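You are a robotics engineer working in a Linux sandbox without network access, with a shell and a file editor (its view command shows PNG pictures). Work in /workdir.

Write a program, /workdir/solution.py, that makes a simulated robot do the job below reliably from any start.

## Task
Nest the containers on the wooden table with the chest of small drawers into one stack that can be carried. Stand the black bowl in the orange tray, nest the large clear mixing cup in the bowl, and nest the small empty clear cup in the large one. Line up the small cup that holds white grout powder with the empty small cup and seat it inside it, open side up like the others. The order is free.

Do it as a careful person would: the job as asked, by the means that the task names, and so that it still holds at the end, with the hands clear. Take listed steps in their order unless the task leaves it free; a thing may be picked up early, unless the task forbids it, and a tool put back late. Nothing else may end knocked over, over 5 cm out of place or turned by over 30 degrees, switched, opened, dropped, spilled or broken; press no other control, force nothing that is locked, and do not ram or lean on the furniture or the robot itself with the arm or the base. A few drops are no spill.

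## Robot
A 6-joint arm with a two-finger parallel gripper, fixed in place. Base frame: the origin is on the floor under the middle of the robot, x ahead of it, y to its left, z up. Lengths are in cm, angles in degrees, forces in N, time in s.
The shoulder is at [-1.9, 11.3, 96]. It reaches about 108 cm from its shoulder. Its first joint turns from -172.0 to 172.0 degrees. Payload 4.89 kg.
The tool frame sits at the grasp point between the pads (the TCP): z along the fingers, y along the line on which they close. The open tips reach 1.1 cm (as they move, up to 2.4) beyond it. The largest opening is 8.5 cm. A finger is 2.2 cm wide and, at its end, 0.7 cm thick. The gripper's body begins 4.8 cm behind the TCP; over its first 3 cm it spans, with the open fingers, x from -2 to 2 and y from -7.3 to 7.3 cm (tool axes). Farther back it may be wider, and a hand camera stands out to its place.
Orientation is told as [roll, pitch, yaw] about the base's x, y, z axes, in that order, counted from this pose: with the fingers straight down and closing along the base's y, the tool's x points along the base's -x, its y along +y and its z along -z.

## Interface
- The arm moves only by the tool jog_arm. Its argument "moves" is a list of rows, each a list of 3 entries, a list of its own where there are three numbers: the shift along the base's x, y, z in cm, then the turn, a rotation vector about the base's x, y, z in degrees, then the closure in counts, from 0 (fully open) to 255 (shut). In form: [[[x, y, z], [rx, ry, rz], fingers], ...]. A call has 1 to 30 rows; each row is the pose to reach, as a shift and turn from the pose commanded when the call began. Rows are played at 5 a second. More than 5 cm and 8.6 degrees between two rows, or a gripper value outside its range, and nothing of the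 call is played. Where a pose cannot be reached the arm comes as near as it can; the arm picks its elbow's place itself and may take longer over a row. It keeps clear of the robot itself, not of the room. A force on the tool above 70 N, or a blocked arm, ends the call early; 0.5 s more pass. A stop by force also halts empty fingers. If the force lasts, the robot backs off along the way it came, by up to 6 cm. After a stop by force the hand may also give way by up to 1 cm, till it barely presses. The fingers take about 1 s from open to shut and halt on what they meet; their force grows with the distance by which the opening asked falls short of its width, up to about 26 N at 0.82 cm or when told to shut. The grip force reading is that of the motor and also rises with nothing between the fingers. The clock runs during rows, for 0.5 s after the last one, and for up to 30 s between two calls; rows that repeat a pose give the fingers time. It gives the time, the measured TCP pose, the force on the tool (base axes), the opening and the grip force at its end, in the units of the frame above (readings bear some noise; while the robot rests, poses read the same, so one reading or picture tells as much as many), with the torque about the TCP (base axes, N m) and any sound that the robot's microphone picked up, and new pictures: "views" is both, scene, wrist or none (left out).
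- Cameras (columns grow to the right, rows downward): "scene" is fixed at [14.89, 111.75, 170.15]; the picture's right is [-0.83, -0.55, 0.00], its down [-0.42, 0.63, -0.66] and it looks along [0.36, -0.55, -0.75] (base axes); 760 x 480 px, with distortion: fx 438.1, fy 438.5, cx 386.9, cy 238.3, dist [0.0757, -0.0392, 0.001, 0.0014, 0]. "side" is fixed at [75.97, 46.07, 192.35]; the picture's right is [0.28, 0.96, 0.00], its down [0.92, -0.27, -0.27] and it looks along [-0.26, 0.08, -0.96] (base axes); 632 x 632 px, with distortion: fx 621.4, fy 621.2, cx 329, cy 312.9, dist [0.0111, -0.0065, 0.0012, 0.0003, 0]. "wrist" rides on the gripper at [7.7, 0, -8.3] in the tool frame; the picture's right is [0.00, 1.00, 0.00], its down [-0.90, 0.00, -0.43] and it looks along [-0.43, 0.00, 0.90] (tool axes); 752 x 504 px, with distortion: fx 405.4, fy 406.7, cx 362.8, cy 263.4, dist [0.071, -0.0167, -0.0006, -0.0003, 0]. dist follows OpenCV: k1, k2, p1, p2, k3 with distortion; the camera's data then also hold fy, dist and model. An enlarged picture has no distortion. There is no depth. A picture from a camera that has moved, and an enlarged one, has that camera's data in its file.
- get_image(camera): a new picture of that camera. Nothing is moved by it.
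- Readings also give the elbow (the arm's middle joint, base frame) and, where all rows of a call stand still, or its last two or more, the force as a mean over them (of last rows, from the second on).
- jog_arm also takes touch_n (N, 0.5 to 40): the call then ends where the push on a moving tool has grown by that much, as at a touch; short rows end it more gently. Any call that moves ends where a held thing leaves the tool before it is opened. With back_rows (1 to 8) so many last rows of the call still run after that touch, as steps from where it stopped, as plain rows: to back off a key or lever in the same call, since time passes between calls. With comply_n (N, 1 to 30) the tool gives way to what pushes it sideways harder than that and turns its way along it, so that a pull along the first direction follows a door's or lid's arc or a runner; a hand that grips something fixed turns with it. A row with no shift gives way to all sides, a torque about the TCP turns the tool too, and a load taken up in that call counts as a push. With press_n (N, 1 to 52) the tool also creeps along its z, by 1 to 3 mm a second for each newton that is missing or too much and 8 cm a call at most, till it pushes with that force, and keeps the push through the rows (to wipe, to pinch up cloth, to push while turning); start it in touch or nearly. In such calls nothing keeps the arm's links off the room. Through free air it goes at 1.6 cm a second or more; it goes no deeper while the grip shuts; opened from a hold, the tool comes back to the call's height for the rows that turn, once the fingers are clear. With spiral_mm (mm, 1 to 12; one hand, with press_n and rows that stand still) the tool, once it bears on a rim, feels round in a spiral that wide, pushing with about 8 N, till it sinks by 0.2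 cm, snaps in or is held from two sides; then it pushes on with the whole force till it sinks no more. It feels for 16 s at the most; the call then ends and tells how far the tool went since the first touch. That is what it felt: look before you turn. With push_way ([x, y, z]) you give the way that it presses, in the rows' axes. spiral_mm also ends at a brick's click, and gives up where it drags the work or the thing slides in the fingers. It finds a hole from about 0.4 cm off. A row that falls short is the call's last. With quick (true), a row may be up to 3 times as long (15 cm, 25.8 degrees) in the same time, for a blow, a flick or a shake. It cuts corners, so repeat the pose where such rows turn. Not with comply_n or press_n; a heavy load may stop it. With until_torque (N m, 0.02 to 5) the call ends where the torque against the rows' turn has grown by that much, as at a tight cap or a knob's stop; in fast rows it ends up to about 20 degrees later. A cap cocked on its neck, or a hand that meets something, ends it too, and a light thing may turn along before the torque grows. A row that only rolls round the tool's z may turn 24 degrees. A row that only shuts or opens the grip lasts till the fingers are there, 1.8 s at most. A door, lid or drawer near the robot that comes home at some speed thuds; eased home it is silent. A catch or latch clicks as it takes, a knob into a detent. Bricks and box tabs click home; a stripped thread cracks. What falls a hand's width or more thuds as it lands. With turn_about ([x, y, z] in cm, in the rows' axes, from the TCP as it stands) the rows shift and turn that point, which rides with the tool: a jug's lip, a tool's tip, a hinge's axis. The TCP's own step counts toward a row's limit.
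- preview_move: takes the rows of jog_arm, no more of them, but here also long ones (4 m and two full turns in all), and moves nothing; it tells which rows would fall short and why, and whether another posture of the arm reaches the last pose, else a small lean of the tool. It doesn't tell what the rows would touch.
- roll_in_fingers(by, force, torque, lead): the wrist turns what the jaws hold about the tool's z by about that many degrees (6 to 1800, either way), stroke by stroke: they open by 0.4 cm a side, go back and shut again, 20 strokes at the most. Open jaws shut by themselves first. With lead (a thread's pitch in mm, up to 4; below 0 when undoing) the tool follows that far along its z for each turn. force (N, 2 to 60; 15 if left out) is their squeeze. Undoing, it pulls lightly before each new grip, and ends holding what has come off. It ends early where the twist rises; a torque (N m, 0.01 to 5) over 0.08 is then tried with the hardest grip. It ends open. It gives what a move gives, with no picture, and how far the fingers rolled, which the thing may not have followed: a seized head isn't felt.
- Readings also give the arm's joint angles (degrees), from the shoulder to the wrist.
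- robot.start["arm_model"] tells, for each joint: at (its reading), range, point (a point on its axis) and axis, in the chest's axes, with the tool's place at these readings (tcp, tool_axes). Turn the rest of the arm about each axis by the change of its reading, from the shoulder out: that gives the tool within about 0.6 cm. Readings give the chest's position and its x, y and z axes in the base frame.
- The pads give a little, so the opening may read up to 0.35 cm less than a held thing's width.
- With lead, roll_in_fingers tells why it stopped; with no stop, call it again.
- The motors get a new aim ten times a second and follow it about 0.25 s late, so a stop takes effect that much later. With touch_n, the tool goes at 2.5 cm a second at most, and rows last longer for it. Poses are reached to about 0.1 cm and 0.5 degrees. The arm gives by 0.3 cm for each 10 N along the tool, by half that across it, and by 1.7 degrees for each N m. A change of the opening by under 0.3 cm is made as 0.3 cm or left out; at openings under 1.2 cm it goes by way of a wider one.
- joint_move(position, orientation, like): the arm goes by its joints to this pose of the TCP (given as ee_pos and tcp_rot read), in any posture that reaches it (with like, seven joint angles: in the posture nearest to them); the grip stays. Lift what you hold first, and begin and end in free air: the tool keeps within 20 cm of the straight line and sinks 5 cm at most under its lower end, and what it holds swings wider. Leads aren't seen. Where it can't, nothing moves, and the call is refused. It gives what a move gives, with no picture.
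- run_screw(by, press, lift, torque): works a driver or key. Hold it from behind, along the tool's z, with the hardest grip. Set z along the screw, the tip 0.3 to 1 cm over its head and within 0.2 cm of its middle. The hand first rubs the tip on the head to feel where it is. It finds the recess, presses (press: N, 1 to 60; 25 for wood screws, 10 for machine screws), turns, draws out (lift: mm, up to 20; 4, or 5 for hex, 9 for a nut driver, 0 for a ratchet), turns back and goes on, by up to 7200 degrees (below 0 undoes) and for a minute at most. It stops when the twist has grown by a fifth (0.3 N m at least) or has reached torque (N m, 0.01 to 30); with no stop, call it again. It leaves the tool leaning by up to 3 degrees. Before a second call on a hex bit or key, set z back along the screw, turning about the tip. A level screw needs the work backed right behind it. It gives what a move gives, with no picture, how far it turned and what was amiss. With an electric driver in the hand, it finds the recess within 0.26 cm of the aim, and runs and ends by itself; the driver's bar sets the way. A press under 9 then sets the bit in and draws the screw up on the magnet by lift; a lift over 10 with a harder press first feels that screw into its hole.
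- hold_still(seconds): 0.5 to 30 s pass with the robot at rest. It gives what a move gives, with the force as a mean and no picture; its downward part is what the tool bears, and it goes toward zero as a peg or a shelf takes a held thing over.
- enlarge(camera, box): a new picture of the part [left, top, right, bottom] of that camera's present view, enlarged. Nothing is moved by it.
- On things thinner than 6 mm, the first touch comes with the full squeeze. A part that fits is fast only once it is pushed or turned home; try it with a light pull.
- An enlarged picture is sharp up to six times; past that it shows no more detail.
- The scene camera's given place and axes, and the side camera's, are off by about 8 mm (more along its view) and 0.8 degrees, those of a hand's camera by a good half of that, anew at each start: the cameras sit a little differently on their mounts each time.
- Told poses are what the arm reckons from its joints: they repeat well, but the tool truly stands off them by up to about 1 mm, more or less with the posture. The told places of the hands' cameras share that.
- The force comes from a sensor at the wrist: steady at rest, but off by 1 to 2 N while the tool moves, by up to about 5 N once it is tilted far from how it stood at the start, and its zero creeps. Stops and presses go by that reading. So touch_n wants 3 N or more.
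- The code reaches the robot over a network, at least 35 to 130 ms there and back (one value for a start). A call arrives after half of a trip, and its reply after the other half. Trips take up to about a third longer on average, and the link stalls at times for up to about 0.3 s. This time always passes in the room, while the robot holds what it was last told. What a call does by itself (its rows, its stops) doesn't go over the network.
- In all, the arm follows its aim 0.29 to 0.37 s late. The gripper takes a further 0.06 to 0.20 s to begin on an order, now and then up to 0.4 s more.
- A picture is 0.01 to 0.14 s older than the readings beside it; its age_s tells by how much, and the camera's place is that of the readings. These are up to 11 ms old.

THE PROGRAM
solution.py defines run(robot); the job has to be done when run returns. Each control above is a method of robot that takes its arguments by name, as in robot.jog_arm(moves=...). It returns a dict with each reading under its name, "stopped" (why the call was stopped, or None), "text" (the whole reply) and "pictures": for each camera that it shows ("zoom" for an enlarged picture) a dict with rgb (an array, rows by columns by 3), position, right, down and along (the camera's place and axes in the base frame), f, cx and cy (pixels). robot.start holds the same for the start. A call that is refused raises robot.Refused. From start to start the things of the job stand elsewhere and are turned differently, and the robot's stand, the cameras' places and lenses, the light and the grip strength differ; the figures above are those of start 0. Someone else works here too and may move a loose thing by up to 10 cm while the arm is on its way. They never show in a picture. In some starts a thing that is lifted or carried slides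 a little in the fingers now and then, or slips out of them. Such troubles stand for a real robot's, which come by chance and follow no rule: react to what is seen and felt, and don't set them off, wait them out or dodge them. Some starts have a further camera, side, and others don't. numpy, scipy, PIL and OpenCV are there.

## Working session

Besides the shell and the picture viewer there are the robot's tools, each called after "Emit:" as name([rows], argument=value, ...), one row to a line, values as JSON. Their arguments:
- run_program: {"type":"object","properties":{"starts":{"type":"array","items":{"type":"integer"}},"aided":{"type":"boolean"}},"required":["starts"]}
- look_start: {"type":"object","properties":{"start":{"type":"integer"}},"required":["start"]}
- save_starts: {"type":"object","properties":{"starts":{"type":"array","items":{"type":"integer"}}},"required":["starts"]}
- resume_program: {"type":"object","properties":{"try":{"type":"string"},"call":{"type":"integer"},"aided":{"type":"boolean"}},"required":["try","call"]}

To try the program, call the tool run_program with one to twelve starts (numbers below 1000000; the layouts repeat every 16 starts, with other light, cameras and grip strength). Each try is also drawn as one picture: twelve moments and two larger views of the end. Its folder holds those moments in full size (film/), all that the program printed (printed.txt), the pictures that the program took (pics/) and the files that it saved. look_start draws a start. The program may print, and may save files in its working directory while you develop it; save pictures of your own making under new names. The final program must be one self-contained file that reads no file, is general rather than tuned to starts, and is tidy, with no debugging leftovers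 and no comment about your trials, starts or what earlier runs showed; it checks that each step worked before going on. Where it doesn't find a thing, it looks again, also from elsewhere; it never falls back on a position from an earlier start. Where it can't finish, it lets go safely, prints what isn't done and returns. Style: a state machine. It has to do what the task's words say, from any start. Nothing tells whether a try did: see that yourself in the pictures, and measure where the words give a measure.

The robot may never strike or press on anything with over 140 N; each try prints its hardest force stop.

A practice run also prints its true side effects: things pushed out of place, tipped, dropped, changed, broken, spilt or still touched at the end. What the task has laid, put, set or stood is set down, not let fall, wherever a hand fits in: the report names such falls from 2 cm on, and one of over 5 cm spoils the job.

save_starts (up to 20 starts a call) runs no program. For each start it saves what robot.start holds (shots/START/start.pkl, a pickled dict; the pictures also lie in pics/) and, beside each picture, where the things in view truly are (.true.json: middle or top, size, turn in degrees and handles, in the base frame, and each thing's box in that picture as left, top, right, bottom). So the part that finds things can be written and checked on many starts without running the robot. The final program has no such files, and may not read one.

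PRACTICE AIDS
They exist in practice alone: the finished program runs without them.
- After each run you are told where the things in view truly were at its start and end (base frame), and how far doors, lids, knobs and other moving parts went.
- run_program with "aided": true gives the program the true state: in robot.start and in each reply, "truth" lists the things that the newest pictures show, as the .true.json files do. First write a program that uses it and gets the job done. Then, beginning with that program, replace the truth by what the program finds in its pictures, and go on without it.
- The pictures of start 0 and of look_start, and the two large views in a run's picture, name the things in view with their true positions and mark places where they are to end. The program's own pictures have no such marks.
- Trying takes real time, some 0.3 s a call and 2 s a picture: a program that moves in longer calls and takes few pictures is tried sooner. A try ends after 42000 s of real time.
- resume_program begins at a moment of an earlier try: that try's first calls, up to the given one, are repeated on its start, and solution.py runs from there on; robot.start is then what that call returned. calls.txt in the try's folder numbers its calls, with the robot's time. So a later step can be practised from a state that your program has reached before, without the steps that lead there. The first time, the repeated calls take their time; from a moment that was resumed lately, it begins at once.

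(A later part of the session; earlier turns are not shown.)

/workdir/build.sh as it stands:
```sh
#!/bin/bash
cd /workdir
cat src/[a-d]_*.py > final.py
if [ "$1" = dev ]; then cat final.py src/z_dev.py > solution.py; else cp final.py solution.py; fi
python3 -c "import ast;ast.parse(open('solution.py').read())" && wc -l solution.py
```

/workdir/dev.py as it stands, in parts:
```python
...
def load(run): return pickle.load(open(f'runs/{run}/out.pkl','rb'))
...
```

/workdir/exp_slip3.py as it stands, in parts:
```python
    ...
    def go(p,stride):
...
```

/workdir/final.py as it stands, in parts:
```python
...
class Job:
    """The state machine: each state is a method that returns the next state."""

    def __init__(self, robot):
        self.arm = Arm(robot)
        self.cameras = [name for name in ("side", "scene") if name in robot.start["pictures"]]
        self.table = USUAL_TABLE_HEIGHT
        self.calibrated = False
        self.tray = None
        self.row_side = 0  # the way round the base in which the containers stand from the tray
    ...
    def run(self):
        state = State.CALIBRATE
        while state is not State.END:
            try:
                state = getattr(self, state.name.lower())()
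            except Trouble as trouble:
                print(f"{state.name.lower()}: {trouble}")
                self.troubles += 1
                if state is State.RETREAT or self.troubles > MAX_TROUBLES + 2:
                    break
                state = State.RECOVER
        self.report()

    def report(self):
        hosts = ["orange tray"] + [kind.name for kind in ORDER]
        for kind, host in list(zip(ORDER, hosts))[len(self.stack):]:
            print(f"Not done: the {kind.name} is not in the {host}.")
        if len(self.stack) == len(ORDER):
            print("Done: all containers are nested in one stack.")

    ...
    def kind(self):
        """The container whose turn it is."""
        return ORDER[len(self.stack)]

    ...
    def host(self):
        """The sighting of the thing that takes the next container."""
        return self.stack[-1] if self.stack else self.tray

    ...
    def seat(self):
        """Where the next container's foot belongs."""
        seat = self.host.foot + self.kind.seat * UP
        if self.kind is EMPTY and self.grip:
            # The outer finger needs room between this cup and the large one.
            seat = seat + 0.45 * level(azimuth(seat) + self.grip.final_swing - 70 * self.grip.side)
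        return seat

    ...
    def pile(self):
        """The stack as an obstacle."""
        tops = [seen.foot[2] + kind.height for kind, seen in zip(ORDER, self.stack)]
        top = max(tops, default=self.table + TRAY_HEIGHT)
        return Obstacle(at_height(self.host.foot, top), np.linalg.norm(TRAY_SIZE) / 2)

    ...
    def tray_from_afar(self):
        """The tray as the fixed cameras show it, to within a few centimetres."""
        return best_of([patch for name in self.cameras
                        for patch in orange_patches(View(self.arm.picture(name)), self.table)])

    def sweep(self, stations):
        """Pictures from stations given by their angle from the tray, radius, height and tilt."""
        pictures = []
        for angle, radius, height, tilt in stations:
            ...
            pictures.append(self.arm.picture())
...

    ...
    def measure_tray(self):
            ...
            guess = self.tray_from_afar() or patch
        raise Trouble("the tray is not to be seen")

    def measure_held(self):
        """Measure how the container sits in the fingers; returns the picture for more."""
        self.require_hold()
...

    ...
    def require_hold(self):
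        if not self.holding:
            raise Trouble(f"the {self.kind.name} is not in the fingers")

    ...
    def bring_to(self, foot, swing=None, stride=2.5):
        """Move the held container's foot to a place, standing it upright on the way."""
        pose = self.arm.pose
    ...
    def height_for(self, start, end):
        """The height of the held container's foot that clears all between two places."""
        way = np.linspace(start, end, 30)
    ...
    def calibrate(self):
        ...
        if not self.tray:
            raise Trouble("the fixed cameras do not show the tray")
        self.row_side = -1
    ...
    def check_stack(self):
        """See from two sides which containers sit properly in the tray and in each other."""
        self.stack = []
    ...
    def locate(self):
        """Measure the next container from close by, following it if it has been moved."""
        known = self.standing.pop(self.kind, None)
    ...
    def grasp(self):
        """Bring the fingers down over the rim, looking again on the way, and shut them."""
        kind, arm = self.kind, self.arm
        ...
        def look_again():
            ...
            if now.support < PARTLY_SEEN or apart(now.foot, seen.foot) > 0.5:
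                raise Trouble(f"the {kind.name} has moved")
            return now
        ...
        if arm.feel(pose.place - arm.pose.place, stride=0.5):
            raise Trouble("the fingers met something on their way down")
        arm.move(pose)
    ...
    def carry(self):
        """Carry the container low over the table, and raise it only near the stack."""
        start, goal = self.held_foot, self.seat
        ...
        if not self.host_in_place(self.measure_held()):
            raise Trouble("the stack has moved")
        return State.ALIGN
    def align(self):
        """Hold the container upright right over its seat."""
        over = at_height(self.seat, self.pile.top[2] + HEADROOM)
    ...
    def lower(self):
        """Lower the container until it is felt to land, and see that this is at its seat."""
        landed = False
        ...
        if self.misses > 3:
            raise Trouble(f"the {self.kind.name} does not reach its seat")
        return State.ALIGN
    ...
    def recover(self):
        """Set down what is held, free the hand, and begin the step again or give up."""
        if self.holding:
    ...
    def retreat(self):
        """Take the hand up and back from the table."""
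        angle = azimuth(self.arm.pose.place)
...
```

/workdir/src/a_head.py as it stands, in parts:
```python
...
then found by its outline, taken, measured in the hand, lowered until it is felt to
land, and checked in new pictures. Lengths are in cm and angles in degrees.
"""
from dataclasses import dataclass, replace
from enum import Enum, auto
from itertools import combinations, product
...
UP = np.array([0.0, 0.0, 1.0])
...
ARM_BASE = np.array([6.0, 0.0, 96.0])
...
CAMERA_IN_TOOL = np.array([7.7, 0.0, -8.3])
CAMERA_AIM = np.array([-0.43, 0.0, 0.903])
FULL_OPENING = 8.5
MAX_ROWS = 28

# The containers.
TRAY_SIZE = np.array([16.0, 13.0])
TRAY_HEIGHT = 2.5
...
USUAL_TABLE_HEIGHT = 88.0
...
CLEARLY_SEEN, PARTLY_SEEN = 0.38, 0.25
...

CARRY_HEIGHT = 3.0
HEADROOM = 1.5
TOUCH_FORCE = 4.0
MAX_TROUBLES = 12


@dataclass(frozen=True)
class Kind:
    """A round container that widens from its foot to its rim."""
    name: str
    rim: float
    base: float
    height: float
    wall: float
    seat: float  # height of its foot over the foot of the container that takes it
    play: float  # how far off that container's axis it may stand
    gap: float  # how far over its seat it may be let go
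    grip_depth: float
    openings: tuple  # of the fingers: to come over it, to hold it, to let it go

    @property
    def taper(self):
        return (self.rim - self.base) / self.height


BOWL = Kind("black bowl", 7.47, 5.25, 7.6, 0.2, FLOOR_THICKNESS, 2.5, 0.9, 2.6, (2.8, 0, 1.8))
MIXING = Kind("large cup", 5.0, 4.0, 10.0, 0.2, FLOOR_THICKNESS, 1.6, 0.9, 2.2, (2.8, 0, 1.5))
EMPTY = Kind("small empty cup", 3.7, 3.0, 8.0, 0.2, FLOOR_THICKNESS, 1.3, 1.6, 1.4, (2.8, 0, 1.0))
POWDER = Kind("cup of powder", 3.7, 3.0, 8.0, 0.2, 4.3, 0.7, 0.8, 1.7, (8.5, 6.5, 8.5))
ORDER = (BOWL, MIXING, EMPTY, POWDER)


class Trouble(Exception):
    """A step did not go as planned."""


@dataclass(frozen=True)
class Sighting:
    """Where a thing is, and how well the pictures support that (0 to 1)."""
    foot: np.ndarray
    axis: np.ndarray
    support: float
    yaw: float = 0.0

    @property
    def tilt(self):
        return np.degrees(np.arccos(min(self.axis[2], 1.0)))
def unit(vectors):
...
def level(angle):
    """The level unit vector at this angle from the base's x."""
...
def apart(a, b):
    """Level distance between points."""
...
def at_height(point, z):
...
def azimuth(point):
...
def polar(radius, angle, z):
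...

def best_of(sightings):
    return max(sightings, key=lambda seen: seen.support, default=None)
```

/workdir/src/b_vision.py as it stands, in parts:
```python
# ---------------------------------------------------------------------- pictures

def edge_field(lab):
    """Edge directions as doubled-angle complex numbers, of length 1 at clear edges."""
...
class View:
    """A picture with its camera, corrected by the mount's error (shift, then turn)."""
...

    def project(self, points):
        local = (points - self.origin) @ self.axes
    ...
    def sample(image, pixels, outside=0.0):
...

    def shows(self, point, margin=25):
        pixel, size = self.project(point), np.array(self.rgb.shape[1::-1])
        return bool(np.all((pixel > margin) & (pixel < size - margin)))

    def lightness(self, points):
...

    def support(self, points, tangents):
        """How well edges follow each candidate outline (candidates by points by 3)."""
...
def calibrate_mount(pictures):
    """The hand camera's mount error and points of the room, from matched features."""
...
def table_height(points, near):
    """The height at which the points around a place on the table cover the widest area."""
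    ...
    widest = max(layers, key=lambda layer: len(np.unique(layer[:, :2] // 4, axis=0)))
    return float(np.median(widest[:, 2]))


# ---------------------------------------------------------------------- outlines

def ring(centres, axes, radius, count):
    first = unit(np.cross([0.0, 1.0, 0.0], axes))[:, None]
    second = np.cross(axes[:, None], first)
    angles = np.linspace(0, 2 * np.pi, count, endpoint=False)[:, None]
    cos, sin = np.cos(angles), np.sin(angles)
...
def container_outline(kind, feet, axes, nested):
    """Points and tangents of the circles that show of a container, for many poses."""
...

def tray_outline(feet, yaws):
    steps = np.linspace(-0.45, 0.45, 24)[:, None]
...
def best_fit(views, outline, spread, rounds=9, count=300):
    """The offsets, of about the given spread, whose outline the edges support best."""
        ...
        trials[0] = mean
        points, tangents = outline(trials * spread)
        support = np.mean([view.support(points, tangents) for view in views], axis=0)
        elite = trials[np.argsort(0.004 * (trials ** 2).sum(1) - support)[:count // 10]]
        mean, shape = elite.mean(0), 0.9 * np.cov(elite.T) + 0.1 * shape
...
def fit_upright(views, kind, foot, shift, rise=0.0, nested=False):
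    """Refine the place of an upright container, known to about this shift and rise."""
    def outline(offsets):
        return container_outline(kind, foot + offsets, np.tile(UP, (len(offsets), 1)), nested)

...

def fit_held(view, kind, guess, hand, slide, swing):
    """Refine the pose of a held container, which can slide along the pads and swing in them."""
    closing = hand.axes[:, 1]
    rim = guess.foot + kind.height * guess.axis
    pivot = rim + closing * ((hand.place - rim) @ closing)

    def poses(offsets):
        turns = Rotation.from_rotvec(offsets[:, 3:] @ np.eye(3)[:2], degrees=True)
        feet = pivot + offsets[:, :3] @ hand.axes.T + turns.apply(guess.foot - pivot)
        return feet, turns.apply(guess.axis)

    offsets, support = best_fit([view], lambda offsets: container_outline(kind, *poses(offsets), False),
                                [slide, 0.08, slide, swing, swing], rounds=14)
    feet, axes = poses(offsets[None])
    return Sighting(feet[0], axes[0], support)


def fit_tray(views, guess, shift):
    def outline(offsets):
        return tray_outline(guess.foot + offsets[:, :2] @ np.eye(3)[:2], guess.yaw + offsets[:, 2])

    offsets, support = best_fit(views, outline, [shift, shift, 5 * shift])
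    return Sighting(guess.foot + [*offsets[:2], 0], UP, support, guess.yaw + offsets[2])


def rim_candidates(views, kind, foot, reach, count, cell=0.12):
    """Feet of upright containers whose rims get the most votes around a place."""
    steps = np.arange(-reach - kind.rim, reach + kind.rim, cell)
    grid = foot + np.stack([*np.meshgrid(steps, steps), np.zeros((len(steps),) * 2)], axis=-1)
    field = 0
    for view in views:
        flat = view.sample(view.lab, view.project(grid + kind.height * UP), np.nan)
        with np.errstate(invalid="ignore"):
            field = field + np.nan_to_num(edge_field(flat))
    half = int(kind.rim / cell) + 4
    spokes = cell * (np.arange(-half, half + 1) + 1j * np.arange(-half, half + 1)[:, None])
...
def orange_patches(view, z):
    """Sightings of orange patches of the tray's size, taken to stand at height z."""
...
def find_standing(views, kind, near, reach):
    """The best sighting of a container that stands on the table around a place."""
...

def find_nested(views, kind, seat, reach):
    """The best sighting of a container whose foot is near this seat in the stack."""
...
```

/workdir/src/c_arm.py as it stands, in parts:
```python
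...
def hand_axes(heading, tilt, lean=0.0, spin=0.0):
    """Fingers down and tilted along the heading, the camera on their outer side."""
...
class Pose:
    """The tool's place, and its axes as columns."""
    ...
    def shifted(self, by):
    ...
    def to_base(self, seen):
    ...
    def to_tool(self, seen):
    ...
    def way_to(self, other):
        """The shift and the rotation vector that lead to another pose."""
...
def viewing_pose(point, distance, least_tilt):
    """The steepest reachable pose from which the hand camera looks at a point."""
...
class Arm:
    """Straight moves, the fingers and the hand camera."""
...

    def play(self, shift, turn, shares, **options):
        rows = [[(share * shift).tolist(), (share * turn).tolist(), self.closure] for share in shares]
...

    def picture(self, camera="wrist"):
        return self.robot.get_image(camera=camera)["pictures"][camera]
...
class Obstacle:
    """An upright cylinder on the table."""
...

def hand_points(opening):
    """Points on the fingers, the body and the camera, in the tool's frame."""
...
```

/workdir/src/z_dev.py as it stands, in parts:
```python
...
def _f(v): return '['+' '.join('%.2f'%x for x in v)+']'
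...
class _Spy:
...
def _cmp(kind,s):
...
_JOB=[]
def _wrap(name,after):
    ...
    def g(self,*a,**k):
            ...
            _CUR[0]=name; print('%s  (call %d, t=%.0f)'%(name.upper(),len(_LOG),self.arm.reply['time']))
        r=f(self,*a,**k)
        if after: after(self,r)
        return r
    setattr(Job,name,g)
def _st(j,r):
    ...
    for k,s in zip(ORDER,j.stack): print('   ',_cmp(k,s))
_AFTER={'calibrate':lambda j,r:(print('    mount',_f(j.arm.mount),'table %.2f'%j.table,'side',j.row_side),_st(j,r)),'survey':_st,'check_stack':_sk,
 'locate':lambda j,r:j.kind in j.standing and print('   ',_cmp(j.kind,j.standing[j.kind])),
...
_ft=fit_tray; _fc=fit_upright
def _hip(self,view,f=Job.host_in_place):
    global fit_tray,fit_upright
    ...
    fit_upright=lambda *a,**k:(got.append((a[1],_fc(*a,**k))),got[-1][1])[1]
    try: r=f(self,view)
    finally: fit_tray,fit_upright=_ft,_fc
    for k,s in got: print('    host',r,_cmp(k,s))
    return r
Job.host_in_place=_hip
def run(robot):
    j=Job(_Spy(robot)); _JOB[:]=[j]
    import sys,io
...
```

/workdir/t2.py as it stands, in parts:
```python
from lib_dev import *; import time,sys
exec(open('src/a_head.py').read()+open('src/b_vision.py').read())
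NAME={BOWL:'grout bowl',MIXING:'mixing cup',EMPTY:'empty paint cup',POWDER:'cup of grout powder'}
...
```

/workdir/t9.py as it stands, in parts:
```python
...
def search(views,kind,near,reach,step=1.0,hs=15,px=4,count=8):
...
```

```bash
cd /workdir && rm -rf src_v2 && cp -r src src_v2 && python3 - <<'E'
import re
def sub(path, old, new):
    s=open(path).read()
    assert s.count(old)==1, (path, old[:60], s.count(old))
    open(path,'w').write(s.replace(old,new))

# ---------------- head
p='src/a_head.py'
sub(p,'''land, and checked in new pictures. Lengths are in cm and angles in degrees.
''','''land, and checked in new pictures. A container that has been moved or has slipped is
looked for again, and a cup that has fallen over is stood up first.
Lengths are in cm and angles in degrees.
''')
sub(p,'from dataclasses import dataclass, replace\n','from copy import copy\nfrom dataclasses import dataclass, replace\n')
sub(p,'''CARRY_HEIGHT = 3.0
HEADROOM = 1.5
''','''# How far in from the tray's middle things are carried, and how far in the hand may go.
LANE_INSET, FREE_DEPTH = 4.0, 11.0
CARRY_HEIGHT = 3.0
HEADROOM = 2.0
''')
sub(p,'MAX_TROUBLES = 12','MAX_TROUBLES = 20')
sub(p,'FULL_OPENING = 8.5\n','FULL_OPENING = 8.5\nTIPS_SHUT, TIPS_WIDE = 2.4, 1.4  # how far the fingertips reach beyond the TCP\n')
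sub(p,'2.5, 0.9, 2.6, (2.8, 0, 1.8))','2.5, 0.9, 3.2, (2.8, 0, 2.0))')
sub(p,'1.6, 0.9, 2.2, (2.8, 0, 1.5))','1.6, 0.9, 3.6, (2.8, 0, 1.8))')
sub(p,'1.3, 1.6, 1.4, (2.8, 0, 1.0))','1.3, 1.6, 2.2, (2.8, 0, 1.2))')
sub(p,'''    def taper(self):
        return (self.rim - self.base) / self.height
''','''    def taper(self):
        return (self.rim - self.base) / self.height

    def middle(self, seen):
        return seen.foot + self.height / 2 * seen.axis
''')
sub(p,'''def best_of(sightings):''','''def tipping(axis):
    """The least turn that takes the upward direction to this axis."""
    hinge = np.cross(UP, axis)
    return Rotation.from_rotvec(hinge / np.sinc(np.arccos(min(axis[2], 1.0)) / np.pi))


def square_grid(middle, reach, cell):
    steps = np.arange(-reach, reach, cell)
    return middle + np.stack([*np.meshgrid(steps, steps), np.zeros((len(steps),) * 2)], axis=-1)


def best_of(sightings):''')

# ---------------- vision
p='src/b_vision.py'
sub(p,'''    def project(self, points):''','''    def softened(self, pixels):
        """The same view with its edges spread out, for a coarse search."""
        view = copy(self)
        view.edges = cv2.GaussianBlur(self.edges, (0, 0), pixels)
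        return view

    def project(self, points):''')
sub(p,'''    def support(self, points, tangents):''','''    def edges_on(self, grid):
        """The edge field of the picture as laid onto a level grid of points."""
        with np.errstate(invalid="ignore"):
            return np.nan_to_num(edge_field(self.sample(self.lab, self.project(grid), np.nan)))

    def support(self, points, tangents):''')
sub(p,'''    return float(np.median(widest[:, 2]))
''','''    return float(np.median(widest[:, 2]))


def table_inward(views, near):
    """The level direction across the table's straight lines, away from the robot."""
    grid = square_grid(near, 25, 0.2)
    across = level(np.angle(sum(view.edges_on(grid).sum() for view in views), deg=True) / 2)
    return across * np.sign(across @ (near - ARM_BASE))
''')
sub(p,'''def tray_outline(feet, yaws):''','''def lying_poses(kind, places, headings):
    """Feet and axes of cups on their sides, over places on the table and open to the headings."""
    slope = np.arctan(kind.taper)
    run = np.cos(slope) * level(headings)
    return places + np.cos(slope) * kind.base * UP - kind.height / 2 * run, run + np.sin(slope) * UP


def lying_outline(kind, feet, axes, view, count):
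    """Points and tangents of a lying cup's rim, of its foot, and of its two flanks in a view."""
    parts = [ring(feet + kind.height * axes, axes, kind.rim - kind.wall / 4, 3 * count),
             ring(feet, axes, kind.base, 2 * count)]
    along = ((view.origin - feet) * axes).sum(1, keepdims=True)
    across = view.origin - feet - along * axes
    cos = np.clip((kind.base + kind.taper * along) / np.linalg.norm(across, axis=1, keepdims=True), -1, 1)
    heights = kind.height * np.linspace(0.05, 0.95, count)[:, None]
    for sin in (-np.sqrt(1 - cos ** 2), np.sqrt(1 - cos ** 2)):
        outward = cos * unit(across) + sin * np.cross(axes, unit(across))
        flank = (axes + kind.taper * outward)[:, None]
        parts.append(((feet + kind.base * outward)[:, None] + heights * flank, flank + 0 * heights))
    return [np.concatenate(part, axis=1) for part in zip(*parts)]


def tray_outline(feet, yaws):''')
sub(p,'''        points, tangents = outline(trials * spread)
        support = np.mean([view.support(points, tangents) for view in views], axis=0)
''','''        support = np.mean([view.support(*outline(trials * spread, view)) for view in views], axis=0)
''')
sub(p,'''    def outline(offsets):
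        return container_outline(''','''    def outline(offsets, _):
        return container_outline(''')
s=open(p).read()
a=s.index('def fit_held('); b=s.index('def fit_tray(')
s=s[:a]+'''def fit_held(view, kind, guess, hand, slide, swing):
    """Refine the pose of a held container, which can slide along the pads and swing in them."""
    closing = hand.axes[:, 1]
    rim = guess.foot + kind.height * guess.axis
    pivot = rim + closing * ((hand.place - rim) @ closing)

    def poses(offsets):
        turns = Rotation.from_rotvec(offsets[:, 3:] @ np.eye(3)[:2], degrees=True)
        feet = pivot + offsets[:, :3] @ hand.axes.T + turns.apply(guess.foot - pivot)
        return feet, turns.apply(guess.axis)

    def outline(offsets, _):
        return container_outline(kind, *poses(offsets), nested=False)

    offsets, support = best_fit([view], outline, [slide, 0.08 + slide / 5, slide, swing, swing], rounds=14)
    feet, axes = poses(offsets[None])
    return Sighting(feet[0], axes[0], support)


def fit_lying(views, kind, place, heading):
    """Refine the pose of a cup that lies over a place on the table."""
    def poses(offsets):
        return lying_poses(kind, place + offsets[:, :2] @ np.eye(3)[:2], heading + offsets[:, 2])

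    def outline(offsets, view):
        return lying_outline(kind, *poses(offsets), view, 20)

    offsets, support = best_fit(views, outline, [0.5, 0.5, 7])
    feet, axes = poses(offsets[None])
    return Sighting(feet[0], axes[0], support, heading + offsets[2])


'''+s[b:]
open(p,'w').write(s)
sub(p,'''    def outline(offsets):
        return tray_outline(''','''    def outline(offsets, _):
        return tray_outline(''')
sub(p,'''    steps = np.arange(-reach - kind.rim, reach + kind.rim, cell)
    grid = foot + np.stack([*np.meshgrid(steps, steps), np.zeros((len(steps),) * 2)], axis=-1)
    field = 0
    for view in views:
        flat = view.sample(view.lab, view.project(grid + kind.height * UP), np.nan)
        with np.errstate(invalid="ignore"):
            field = field + np.nan_to_num(edge_field(flat))
''','''    grid = square_grid(foot, reach + kind.rim, cell)
    field = sum(view.edges_on(grid + kind.height * UP) for view in views)
''')
sub(p,'''def find_nested(views''','''def find_lying(views, kind, near, reach, obstacles):
    """The best sighting of a cup that lies on its side on the table around a place."""
    grid, headings = square_grid(near, reach, 1.0), np.arange(0.0, 360, 15)
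    free = np.all([apart(grid, other.top) > other.radius for other in obstacles], axis=0)
    free &= sum(view.shows(grid + kind.base * UP).astype(int) for view in views) > 1
    if not free.any():
        return None
    votes = np.zeros(headings.shape + free.shape)
    for view in views:
        soft = view.softened(160 / np.linalg.norm(view.origin - near))
        for layer, heading in zip(votes, headings):
            poses = lying_poses(kind, grid[free], np.full(free.sum(), heading))
            layer[free] += np.maximum(soft.support(*lying_outline(kind, *poses, view, 6)), 0)
    peaks = np.argwhere((votes == maximum_filter(votes, 3, mode="wrap")) & free)
    found = []
    for layer, row, column in peaks[np.argsort(-votes[tuple(peaks.T)])[:16]]:
        seeing = [view for view in views if view.shows(grid[row, column] + kind.base * UP)]
        found.append(fit_lying(seeing, kind, grid[row, column], headings[layer]))
    return best_of([seen for seen in found if seen.support > CLEARLY_SEEN])


def find_nested(views''')
sub(p,'''    def shows(self, point, margin=25):
        pixel, size = self.project(point), np.array(self.rgb.shape[1::-1])
        return bool(np.all((pixel > margin) & (pixel < size - margin)))
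''','''    def shows(self, points, margin=25):
        pixels, size = self.project(points), np.array(self.rgb.shape[1::-1])
        return np.all((pixels > margin) & (pixels < size - margin), axis=-1)
''')

# ---------------- arm
p='src/c_arm.py'
sub(p,'''    @property
    def heading(self):''','''    def towards(self, other, share, pivot=np.zeros(3)):
        """The pose part of the way to another; the pivot (tool frame) goes in a straight line."""
        turn = Rotation.from_rotvec(share * self.way_to(other)[1], degrees=True)
        axes = turn.as_matrix() @ self.axes
        start, end = (pose.place + pose.axes @ pivot for pose in (self, other))
        return Pose(start + share * (end - start) - axes @ pivot, axes)

    @property
    def heading(self):''')
s=open(p).read()
a=s.index('    def play(self'); b=s.index('    def picture(self')
s=s[:a]+'''    def play(self, poses, **options):
        rows = [[part.tolist() for part in self.pose.way_to(pose)] + [self.closure] for pose in poses]
        try:
            self.reply = self.robot.jog_arm(moves=rows, views="none", **options)
        except self.robot.Refused as refusal:
            raise Trouble(f"a move was refused ({refusal})")

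    def move(self, goal, stride=4.0, pivot=np.zeros(3)):
        """Go straight to a pose, easing in and out, at most a stride for each row."""
        start = self.pose
        shift, turn = start.way_to(goal)
        count = int(1.5 * max(np.linalg.norm(shift) / stride, np.linalg.norm(turn) / 8)) + 1
        if count > MAX_ROWS:
            self.move(start.towards(goal, 0.5, pivot), stride, pivot)
            self.move(goal, stride, pivot)
            return
        times = np.minimum(np.arange(1, count + 3) / count, 1)
        self.play([start.towards(goal, time * time * (3 - 2 * time), pivot) for time in times])
        if self.reply["stopped"]:
            raise Trouble(f"a move was stopped ({self.reply['stopped']})")
        shift, turn = self.pose.way_to(goal)
        if np.linalg.norm(shift) > 0.8 or np.linalg.norm(turn) > 3:
            raise Trouble("the arm fell short of a pose")

    def shift(self, by, stride):
        self.move(self.pose.shifted(by), stride)

    def feel(self, by, stride):
        """Shift slowly; tells whether something stopped the hand on the way."""
        count = min(int(np.linalg.norm(by) / stride) + 1, MAX_ROWS)
        self.play([self.pose.shifted(by * (row + 1) / count) for row in range(count)], touch_n=TOUCH_FORCE)
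        return bool(self.reply["stopped"])

    def set_opening(self, opening):
        self.closure = round(255 * (1 - opening / FULL_OPENING))
        self.play([self.pose] * 4)

'''+s[b:]
a=s.index('def hand_points('); 
s=s[:a]+'''@dataclass(frozen=True)
class Boundary:
    """A plane, of which the hand must keep to the side that its normal points to."""
    point: np.ndarray
    normal: np.ndarray

    def clearance(self, points):
        return ((points - self.point) @ self.normal).min()


def hand_room(poses, opening, obstacles):
    """The least distance that fingers, body, wrist and camera keep in these poses."""
    pad = opening / 2
    corners = [(1.1, pad + 0.7, 2.2), (1.5, pad + 2.2, -1.0), (2.0, pad + 3.5, -3.0),
               (2.0, pad + 4.5, -4.8), (4.0, 4.0, -9.0), (4.0, 4.0, -16.0), (5.0, 5.0, -24.0)]
    points = [(a * x, b * y, z) for x, y, z in corners for a in (-1, 1) for b in (-1, 0, 1)]
    points = np.array(points + [CAMERA_IN_TOOL + [2, side, 1] for side in (-4, 0, 4)])
    points = np.vstack([pose.place + points @ pose.axes.T for pose in poses])
    return min(obstacle.clearance(points) for obstacle in obstacles)


def grip_pose(kind, foot, side, swing, tilt, spin=0):
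    """The pose that pinches the wall on the left (1) or right (-1), or spans the rim (0)."""
    heading = azimuth(foot) + swing
    axes = hand_axes(heading, tilt, side * np.degrees(np.arctan(kind.taper)), spin)
    above, below = 0.45 * kind.grip_depth, 0.55 * kind.grip_depth
    radius = kind.rim - kind.wall - above * kind.taper
    middle = foot + side * radius * level(heading + 90) + (kind.height - above) * UP
    tips = TIPS_SHUT if side else TIPS_WIDE
    return Pose(middle + axes[:, 2] * (below / np.cos(np.radians(tilt)) - tips), axes)


@dataclass(frozen=True)
class Grip:
    """How a container is held, and how the hand is swung to take it and to place it."""
    side: int
    tilt: float
    swing: float
    final_swing: float


def choose_grip(kind, foot, seat, entry, obstacles):
    """The steepest grip that reaches both ends of the way and keeps clear of the rest."""
    swings = (3, -3, 15, 30)

    def reaches(foot, side, swing, tilt):
        pose = grip_pose(kind, foot, side, swing, tilt)
        return pose.reachable and pose.shifted((entry + 1) * UP).reachable

    options = []
    for side, swing, tilt in product((0,) if kind is POWDER else (1, -1), swings, range(30, 52, 2)):
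        finals = [final for final in swings if reaches(seat, side, final, tilt)]
        if finals and reaches(foot, side, swing, tilt):
            room = hand_room([grip_pose(kind, foot, side, swing, tilt)], kind.openings[0], obstacles)
            cost = tilt + 0.1 * abs(swing) + (side < 0) + 20 * max(1.5 - room, 0)
            options.append((cost, Grip(side, tilt, swing, finals[0])))
    if not options:
        raise Trouble(f"no grip on the {kind.name} is within reach")
    return min(options, key=lambda option: option[0])[1]


@dataclass(frozen=True)
class Righting:
    """The hand's poses for standing up a fallen cup, which turns about the pivot (tool frame)."""
    hover: Pose
    mouth: Pose
    pinch: Pose
    lifted: Pose
    upright: Pose
    pivot: np.ndarray


def choose_righting(kind, seen, home, obstacles):
    """The easiest way to pinch a lying cup at its mouth, turn it upright and bring it home."""
    tipped, middle = tipping(seen.axis).as_matrix(), kind.middle(seen)
    lift = (np.hypot(kind.rim, kind.height / 2) + 2.5 - kind.base) * UP
    foot_aloft = middle + lift - kind.height / 2 * UP
    options = []
    for side, around, tilt, spin in product((1, -1), range(0, 360, 10), (35, 42, 50), (0, 180)):
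        standing = grip_pose(kind, seen.foot, side, around, tilt, spin)
        pinch = Pose(seen.foot + tipped @ (standing.place - seen.foot), tipped @ standing.axes)
        mouth = pinch.shifted(-(kind.grip_depth + 2) / np.cos(np.radians(tilt)) * pinch.axes[:, 2])
        way_in = [mouth.shifted(10 * UP), mouth, pinch, pinch.shifted(lift)]
        if pinch.axes[2, 2] > -0.3 or not all(pose.reachable for pose in way_in):
            continue
        pivot = (middle - pinch.place) @ pinch.axes
        for swing in (-50, -20, 15, 50):
            upright = grip_pose(kind, foot_aloft, side, swing, tilt, spin)
            way = [way_in[-1].towards(upright, share, pivot) for share in np.linspace(0, 1, 16)]
            way += [upright.shifted(home - foot_aloft + rise * UP) for rise in (0, 14)]
            room = hand_room(way_in + way, kind.openings[0], obstacles)
            if room > 0 and all(pose.reachable for pose in way):
                cost = tilt + 0.1 * np.linalg.norm(pinch.way_to(upright)[1]) + 20 * max(2 - room, 0)
                options.append((cost, Righting(*way_in, upright, pivot)))
    if not options:
        raise Trouble(f"no grip on the fallen {kind.name} is within reach")
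    return min(options, key=lambda option: option[0])[1]


'''
open(p,'w').write(s)
E
cat > src/d_job.py <<'E'
# ---------------------------------------------------------------------- the job

class State(Enum):
    CALIBRATE = auto()
    SURVEY = auto()
    CHECK_STACK = auto()
    LOCATE = auto()
    GRASP = auto()
    CARRY = auto()
    ALIGN = auto()
    LOWER = auto()
    RELEASE = auto()
    GRASP_FALLEN = auto()
    STAND_UP = auto()
    RECOVER = auto()
    RETREAT = auto()
    END = auto()


class Job:
    """The state machine: each state is a method that returns the next state."""

    def __init__(self, robot):
        self.arm = Arm(robot)
        self.cameras = [name for name in ("side", "scene") if name in robot.start["pictures"]]
        self.table = USUAL_TABLE_HEIGHT
        self.back = None  # boundary between the free strip of the table and the drawers
        self.tray = None
        self.stack = []  # sightings of the nested containers, from the bowl up
        self.released = 0  # how many containers may be in the stack
        self.standing = {}  # sightings of the containers on the table
        self.homes = {}  # where each container was first seen
        self.fallen = None  # sighting of the next container, if it lies on its side
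        self.righting = None
        self.grip = None
        self.held = None  # sighting of the held container, in the tool's frame
        self.rest = None  # a free place on the table for the held container
        self.misses = 0
        self.searches = 0
        self.troubles = 0

    def run(self):
        state = State.CALIBRATE
        while state is not State.END:
            try:
                state = getattr(self, state.name.lower())()
            except Trouble as trouble:
                print(f"{state.name.lower()}: {trouble}")
                self.troubles += 1
                if state is State.RETREAT or self.troubles > MAX_TROUBLES + 2:
                    break
                state = State.RECOVER
        self.report()

    def report(self):
        hosts = ["orange tray"] + [kind.name for kind in ORDER]
        for kind, host in list(zip(ORDER, hosts))[len(self.stack):]:
            print(f"Not done: the {kind.name} is not in the {host}.")
        if len(self.stack) == len(ORDER):
            print("Done: all containers are nested in one stack.")

    # What is known.

    @property
    def kind(self):
        """The container whose turn it is."""
        return ORDER[len(self.stack)]

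    @property
    def host(self):
        """The sighting of the thing that takes the next container."""
        return self.stack[-1] if self.stack else self.tray

    @property
    def seat(self):
        """Where the next container's foot belongs."""
        seat = self.host.foot + self.kind.seat * UP
        if self.kind is EMPTY and self.grip:
            # The outer finger needs room between this cup and the large one.
            seat = seat + 0.65 * level(azimuth(seat) + self.grip.final_swing - 70 * self.grip.side)
        return seat

    @property
    def pile(self):
        """The stack as an obstacle."""
        tops = [seen.foot[2] + kind.height for kind, seen in zip(ORDER, self.stack)]
        top = max(tops, default=self.table + TRAY_HEIGHT)
        return Obstacle(at_height(self.host.foot, top), np.linalg.norm(TRAY_SIZE) / 2)

    @property
    def obstacles(self):
        """The stack, and the containers that wait for their turn."""
        return [self.pile] + [Obstacle(seen.foot + kind.height * UP, kind.rim)
                              for kind, seen in self.standing.items() if kind is not self.kind]

    def from_tray(self, angle):
        """The azimuth that lies by this angle from the tray toward the robot's front."""
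        tray = azimuth(self.tray.foot)
        return tray - np.copysign(1, tray) * angle

    # Looking.

    def look_at(self, foot, oblique=False):
        point = at_height(foot, self.table + 9) - 1.5 * level(azimuth(foot))
        self.arm.closure = 0
        self.arm.move(viewing_pose(point, 28, 59) if oblique else viewing_pose(point, 24, 32))
        return self.arm.view()

    def tray_from_afar(self):
        """The tray as the fixed cameras show it, to within a few centimetres."""
        return best_of([patch for name in self.cameras
                        for patch in orange_patches(View(self.arm.picture(name)), self.table)])

    def sweep(self, stations):
        """Pictures from stations given by their angle from the tray, radius, height and tilt."""
        pictures = []
        self.arm.closure = 0
        for angle, radius, height, tilt in stations:
            angle = self.from_tray(angle)
            self.arm.move(Pose(polar(radius, angle, self.table + height), hand_axes(angle + 3, tilt)))
            pictures.append(self.arm.picture())
        return pictures

    def find_containers(self, views, near):
        for kind in ORDER[len(self.stack):]:
            seen = find_standing(views, kind, near, 55)
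            if seen:
                self.standing[kind] = seen
                self.homes.setdefault(kind, seen.foot)

    def measure_tray(self):
        guess = self.tray
        for oblique in (False, True):
            view = self.look_at(guess.foot, oblique)
            patch = best_of(orange_patches(view, self.table)) or guess
            seen = fit_tray([view], patch, 0.4)
            if seen.support > 2 * CLEARLY_SEEN:
                return seen
            guess = self.tray_from_afar() or patch
        raise Trouble("the tray is not to be seen")

    def measure_held(self):
        """Measure how the container sits in the fingers; returns the picture for more."""
        self.require_hold()
        kind, view, hand = self.kind, self.arm.view(), self.arm.pose
        guess = hand.to_base(self.held)
        seen = fit_held(view, kind, guess, hand, 0.12, 1.2)
        slides = (0.0,) if seen.support > CLEARLY_SEEN else np.arange(0.0, kind.grip_depth, 0.8)
        slid = best_of([fit_held(view, kind, replace(guess, foot=guess.foot - slide * UP), hand, 0.5, 5.0)
                        for slide in slides])
        if slid.support > seen.support + 0.04:
            seen = slid
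        if seen.support < PARTLY_SEEN:
            raise Trouble(f"the {kind.name} is not to be seen in the fingers")
        self.held = hand.to_tool(seen)
        tips = hand.place + (TIPS_WIDE if kind is POWDER else TIPS_SHUT) * hand.axes[:, 2]
        if kind.height - (tips - seen.foot) @ seen.axis < kind.grip_depth / 2 or seen.tilt > 10:
            raise Trouble(f"the {kind.name} has slid in the fingers")
        return view

    def require_host(self, view):
        """See that the stack still stands where it was measured."""
        if not self.stack:
            seen, known = fit_tray([view], self.tray, 0.3), self.tray
        else:
            known = self.stack[0]
            seen = fit_upright([view], BOWL, known.foot, 0.3)
        if seen.support < 0.15 or apart(seen.foot, known.foot) > 0.6:
            raise Trouble("the stack has moved")

    # Holding.

    @property
    def holding(self):
        return self.held is not None and self.arm.opening > self.kind.openings[1] + 0.15

    def require_hold(self):
        if not self.holding:
            raise Trouble(f"the {self.kind.name} is not in the fingers")

    @property
    def held_foot(self):
        return self.arm.pose.to_base(self.held).foot

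    def take_hold(self, seen, rest):
        self.arm.set_opening(self.kind.openings[1])
        self.held, self.rest = self.arm.pose.to_tool(seen), rest
        self.require_hold()

    def bring_to(self, foot, swing=None):
        """Move the held container's foot to a place, standing it upright on the way."""
        pose = self.arm.pose
        axes = tipping(pose.to_base(self.held).axis).inv().as_matrix() @ pose.axes
        if swing is not None:
            turn = azimuth(foot) + swing - Pose(foot, axes).heading
            axes = Rotation.from_euler("z", turn, degrees=True).as_matrix() @ axes
        self.arm.move(Pose(foot - axes @ self.held.foot, axes), stride=2.5)
        self.require_hold()

    def height_for(self, start, end):
        """The height of the held container's foot that clears all between two places."""
        way = np.linspace(start, end, 30)
        tops = [obstacle.top[2] + HEADROOM for obstacle in self.obstacles
                if apart(way, obstacle.top).min() < obstacle.radius + self.kind.rim + 1]
        return max(tops + [self.table + CARRY_HEIGHT])

    def staging_place(self):
        """A free place short of the stack, away from the table's edge."""
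        start, goal, outward = self.held_foot, self.host.foot, self.back.normal
        along = np.cross(UP, outward)
        distance = self.pile.radius + self.kind.rim + 10
        place = goal + np.copysign(distance, (start - goal) @ along) * along
        if self.kind is not BOWL:
            place = place + (FREE_DEPTH - LANE_INSET - self.back.clearance(place)) * outward
        crowded = any(apart(place, other.top) < other.radius + self.kind.rim + 4 for other in self.obstacles)
        return at_height(start if crowded or apart(start, goal) < distance else place, self.table)

    def set_down(self):
        """Bring the held container to its free place, and lower it until it is felt to land."""
        foot = self.held_foot
        if apart(foot, self.rest) > 2:
            self.arm.shift(max(self.height_for(foot, self.rest) + 1 - foot[2], 0) * UP, stride=1.5)
            self.arm.shift(at_height(self.rest - foot, 0), stride=2.5)
        self.arm.feel((self.table - 1.5 - self.held_foot[2]) * UP, stride=0.3)

    def let_go(self):
        self.arm.set_opening(self.kind.openings[2])
        self.held = None
        self.withdraw()

    def withdraw(self):
        """Draw the fingers out along the wall until they are over the rims around them."""
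        pose, depth = self.arm.pose, self.kind.grip_depth + 3
        if self.fallen:
            self.arm.shift(-1.4 * depth * pose.axes[:, 2], stride=1.0)
        else:
            self.arm.shift(depth * pose.along_pads, stride=1.0)
        if self.righting:
            self.arm.shift(8 * UP, stride=2.5)
        self.grip = self.righting = None

    # The states.

    def calibrate(self):
        """Turn the hand toward the table, and learn the camera's mount and the table's place."""
        arm = self.arm
        angle = azimuth(arm.pose.place)
        arm.move(Pose(polar(60, angle, 125), arm.pose.axes))
        arm.move(Pose(polar(60, angle, 125), hand_axes(angle + 90, 0)))
        self.tray = self.tray_from_afar()
        if not self.tray:
            aside = angle - np.copysign(30, angle - 30)
            arm.move(Pose(polar(60, aside, 125), hand_axes(aside + 90, 0)))
            raise Trouble("the fixed cameras do not show the tray")
        facing = self.from_tray(20)
        angle = (angle + facing) / 2
        arm.move(Pose(polar(62, angle, 124), hand_axes(angle + 90, 0)))
        pictures = []
        for radius, angle, tilt, spin in ((66, facing, 25, 120), (68, facing + 10, 28, 60)):
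            arm.move(Pose(polar(radius, angle, 122), hand_axes(angle, tilt, spin=spin)))
            pictures.append(arm.picture())
        row = self.sweep([(0, 60, 34, 55), (20, 56, 34, 58), (42, 60, 34, 55), (24, 72, 30, 38)])
        arm.mount, points = calibrate_mount(pictures + row)
        self.table = table_height(points, self.tray.foot) or self.table
        views, middle = [View(picture, arm.mount) for picture in row], polar(80, self.from_tray(25), self.table)
        self.find_containers(views, middle)
        self.tray = replace(self.tray, foot=at_height(self.tray.foot, self.table))
        self.tray = self.measure_tray()
        inward = table_inward(views, middle)
        self.back = Boundary(self.tray.foot + FREE_DEPTH * inward, -inward)
        return State.LOCATE

    def survey(self):
        """Look for the missing container along the table, from other places each time."""
        radius, tilt, angles = SURVEYS[self.searches]
        pictures = self.sweep([(angle, radius, 32, tilt) for angle in angles])
        views = [View(picture, self.arm.mount) for picture in pictures]
        middle = polar(80, self.from_tray(np.mean(angles)), self.table)
        self.find_containers(views, middle)
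        if self.kind in self.standing:
            return State.LOCATE
        if self.kind in (MIXING, EMPTY) and self.kind in self.homes:
            self.fallen = find_lying(views, self.kind, middle, 45, self.obstacles)
            if self.fallen:
                return State.GRASP_FALLEN
        print(f"survey: the {self.kind.name} is not to be seen on the table")
        self.searches += 1
        return State.CHECK_STACK if self.searches < len(SURVEYS) else State.RETREAT

    def check_stack(self):
        """See from two sides which containers sit properly in the tray and in each other."""
        self.stack = []
        if self.released:
            views = [self.look_at(self.tray.foot, oblique) for oblique in (True, False)]
            bowl = find_nested(views, BOWL, self.tray.foot + BOWL.seat * UP, 14)
            if bowl:
                tray = fit_tray(views[:1], replace(self.tray, foot=at_height(bowl.foot, self.table)), 0.8)
                if tray.support > PARTLY_SEEN and apart(tray.foot, bowl.foot) < BOWL.play:
                    self.tray, self.stack = tray, [bowl]
            while 0 < len(self.stack) < self.released:
                seen = find_nested(views, self.kind, self.seat, self.kind.play)
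                if self.kind is EMPTY and self.released == len(ORDER):
                    # The cup of powder hides the cup in which it sits.
                    top = find_nested(views, POWDER, self.seat + POWDER.seat * UP, EMPTY.play)
                    seen = replace(top, foot=top.foot - POWDER.seat * UP) if top else seen
                if not seen:
                    break
                self.stack.append(seen)
        for kind in ORDER[:len(self.stack)]:
            self.standing.pop(kind, None)
        if not self.stack:
            self.tray = self.measure_tray()
        return State.RETREAT if len(self.stack) == len(ORDER) else State.LOCATE

    def locate(self):
        """Measure the next container from close by, following it if it has been moved."""
        known = self.standing.pop(self.kind, None)
        seen = known and find_standing([self.look_at(known.foot)], self.kind, known.foot, 16)
        if not seen:
            return State.SURVEY
        self.standing[self.kind] = seen
        return State.GRASP if apart(seen.foot, known.foot) < 4 else State.LOCATE

    def grasp(self):
        """Bring the fingers down over the rim, looking again on the way, and shut them."""
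        kind, arm = self.kind, self.arm
        entry = self.pile.top[2] + HEADROOM - self.seat[2]
        seen = self.standing[kind]
        grip = choose_grip(kind, seen.foot, self.seat, entry, self.obstacles)

        def look_again():
            now = fit_upright([arm.view()], kind, seen.foot, 0.25)
            if now.support < PARTLY_SEEN or apart(now.foot, seen.foot) > 0.5:
                raise Trouble(f"the {kind.name} has moved")
            return now

        arm.set_opening(kind.openings[0])
        pose = grip_pose(kind, seen.foot, grip.side, grip.swing, grip.tilt)
        arm.move(pose.shifted((kind.grip_depth + 2.5) * pose.along_pads))
        seen = look_again()
        self.grip = grip
        pose = grip_pose(kind, seen.foot, grip.side, grip.swing, grip.tilt)
        if arm.feel(pose.place - arm.pose.place, stride=0.5):
            raise Trouble("the fingers met something on their way down")
        arm.move(pose)
        seen = look_again()
        self.take_hold(seen, seen.foot)
        self.misses = self.searches = 0
        return State.CARRY

    def carry(self):
        """Carry the container low over the table, and raise it only near the stack."""
        start, stage, goal = self.held_foot, self.staging_place(), self.seat
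        height = self.height_for(start, stage)
        self.arm.shift((height - start[2]) * UP, stride=1.5)
        self.measure_held()
        self.bring_to(at_height(stage, height), self.grip.final_swing)
        self.rest = stage
        self.measure_held()
        height = self.height_for(stage, goal)
        self.bring_to(at_height(stage, height))
        self.measure_held()
        beside = goal + (self.kind.rim + 6) * unit(at_height(stage - goal, 0))
        self.bring_to(at_height(beside, height), self.grip.final_swing)
        self.require_host(self.measure_held())
        return State.ALIGN

    def align(self):
        """Hold the container upright right over its seat."""
        over = at_height(self.seat, self.pile.top[2] + HEADROOM)
        self.bring_to(over, self.grip.final_swing)
        self.require_host(self.measure_held())
        for _ in range(2):
            self.bring_to(over)
        return State.LOWER

    def lower(self):
        """Lower the container until it is felt to land, and see that this is at its seat."""
        landed = False
        for depth, stride in ((1.2, 0.2 if self.kind is POWDER else 0.4), (-1.8, 0.15)):
            landed = landed or self.arm.feel((self.seat[2] + depth - self.held_foot[2]) * UP, stride)
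        self.require_hold()
        if landed and self.held_foot[2] - self.seat[2] < self.kind.gap:
            return State.RELEASE
        self.misses += 1
        self.arm.shift((self.pile.top[2] + HEADROOM - self.held_foot[2]) * UP, stride=1.0)
        if self.misses > 3:
            raise Trouble(f"the {self.kind.name} does not reach its seat")
        self.measure_held()
        return State.ALIGN

    def release(self):
        self.released = len(self.stack) + 1
        self.let_go()
        return State.CHECK_STACK

    def grasp_fallen(self):
        """Measure the cup that lies on its side, and pinch its wall at the mouth."""
        kind, arm = self.kind, self.arm
        place = at_height(kind.middle(self.fallen), self.table)
        views = [self.look_at(place, oblique) for oblique in (True, False)]
        seen = find_lying(views, kind, place, 12, self.obstacles)
        if not seen:
            raise Trouble(f"the fallen {kind.name} is no longer where it was")
        bounds = [self.back, Boundary(place, UP)]
        plan = choose_righting(kind, seen, self.homes[kind], self.obstacles + bounds)
        arm.set_opening(kind.openings[0])
        arm.move(plan.hover)
        self.righting = plan
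        blocked = arm.feel(plan.mouth.place - arm.pose.place, stride=0.5)
        now = fit_lying([arm.view()], kind, at_height(kind.middle(seen), self.table), seen.yaw)
        if now.support < PARTLY_SEEN or apart(kind.middle(now), kind.middle(seen)) > 0.8:
            raise Trouble(f"the fallen {kind.name} has moved")
        if blocked or arm.feel(plan.pinch.place - arm.pose.place, stride=0.5):
            raise Trouble("the hand met something on its way to the fallen cup")
        arm.move(plan.pinch)
        self.take_hold(seen, at_height(kind.middle(seen), self.table))
        return State.STAND_UP

    def stand_up(self):
        """Lift the fallen cup, turn it upright and stand it where it was first seen."""
        self.arm.move(self.righting.lifted, stride=1.5)
        self.require_hold()
        self.arm.move(self.righting.upright, pivot=self.righting.pivot)
        self.fallen, self.rest = None, self.homes[self.kind]
        self.require_hold()
        self.set_down()
        self.standing[self.kind] = Sighting(self.rest, UP, 0.0)
        self.let_go()
        return State.LOCATE

    def recover(self):
        """Set down what is held, free the hand, and begin the step again or give up."""
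        if self.holding:
            self.set_down()
        if self.held:
            self.standing[self.kind] = Sighting(at_height(self.held_foot, self.table), UP, 0.0)
            self.released = len(self.stack) + 1
            self.let_go()
        elif self.grip or self.righting:
            self.withdraw()
        self.fallen = None
        if self.troubles > MAX_TROUBLES:
            return State.RETREAT
        return State.CHECK_STACK if self.back else State.CALIBRATE

    def retreat(self):
        """Take the hand up and back from the table."""
        angle = azimuth(self.arm.pose.place)
        self.arm.move(Pose(polar(62, angle, self.table + 34), self.arm.pose.axes))
        return State.END


def run(robot):
    Job(robot).run()
E
python3 - <<'E'
s=open('/workdir/src/a_head.py').read()
s=s.replace('''MAX_TROUBLES = 20
''','''MAX_TROUBLES = 20

# Rows of places to search from: radius, tilt of the hand, and angles from the tray.
SURVEYS = ((66, 42, (-6, 6, 18, 30, 42)), (60, 52, (-20, -6, 8, 22, 36, 50)), (57, 58, (-12, 6, 24, 42, 58)))
''')
open('/workdir/src/a_head.py','w').write(s)
s=open('/workdir/src/z_dev.py').read()
s=s.replace("'side',j.row_side),_st(j,r))","'back',_f(j.back.normal)),_st(j,r),print('   ',_cmp(None,j.tray)))")
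s=s.replace("f=Job.host_in_place","f=Job.require_host").replace("Job.host_in_place=_hip","Job.require_host=_hip")
s=s.replace("""    try: r=f(self,view)
    finally: fit_tray,fit_upright=_ft,_fc
    for k,s in got: print('    host',r,_cmp(k,s))
    return r
""","""    try: f(self,view)
    finally:
        fit_tray,fit_upright=_ft,_fc
        for k,s in got: print('    host',_cmp(k,s))
""")
s=s.replace("""        r=f(self,*a,**k)
        if after: after(self,r)
""","""        try: r=f(self,*a,**k)
        except Trouble:
            if name=='measure_held' and self.held: after(self,None)
            raise
        if after: after(self,r)
""")
s=s.replace("'survey':_st,","'survey':lambda j,r:(_st(j,r),j.fallen and print('    fallen',_cmp(j.kind,j.fallen),'yaw %.0f'%j.fallen.yaw)),\n 'grasp_fallen':lambda j,r:print('    pinched',_cmp(j.kind,j.arm.pose.to_base(j.held)),'w',j.arm.opening,'z',_f(j.arm.pose.axes[:,2]),'x',_f(j.arm.pose.axes[:,0])),")
s=s.replace("def run(robot):\n    j=Job(_Spy(robot)); _JOB[:]=[j]","""_fl=fit_lying
def _look(name):
    f=getattr(Job,name)
    def g(self):
        global fit_upright,fit_lying
        def fu(*a,**k):
            s=_fc(*a,**k); print('    again',_cmp(a[1],s),'shift %.2f'%apart(s.foot,a[2])); return s
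        def fl(*a,**k):
            s=_fl(*a,**k)
            if len(a[0])==1 or s.support>.33: print('    lying',len(a[0]),_cmp(a[1],s),'yaw %.0f'%s.yaw)
            return s
        fit_upright,fit_lying=fu,fl
        try: return f(self)
        finally: fit_upright,fit_lying=_fc,_fl
    setattr(Job,name,g)
_look('grasp'); _look('grasp_fallen')
def run(robot):
    j=Job(_Spy(robot)); _JOB[:]=[j]""")
open('/workdir/src/z_dev.py','w').write(s)
E
./build.sh dev && python3 -c "
import pickle
s=pickle.load(open('shots/0/start.pkl','rb'))
for j in s['arm_model']['joints'] if 'joints' in s['arm_model'] else s['arm_model']: print(j)
"
```

```text
1272 solution.py
at
range
point
axis
slides
tcp
tool_axes
```

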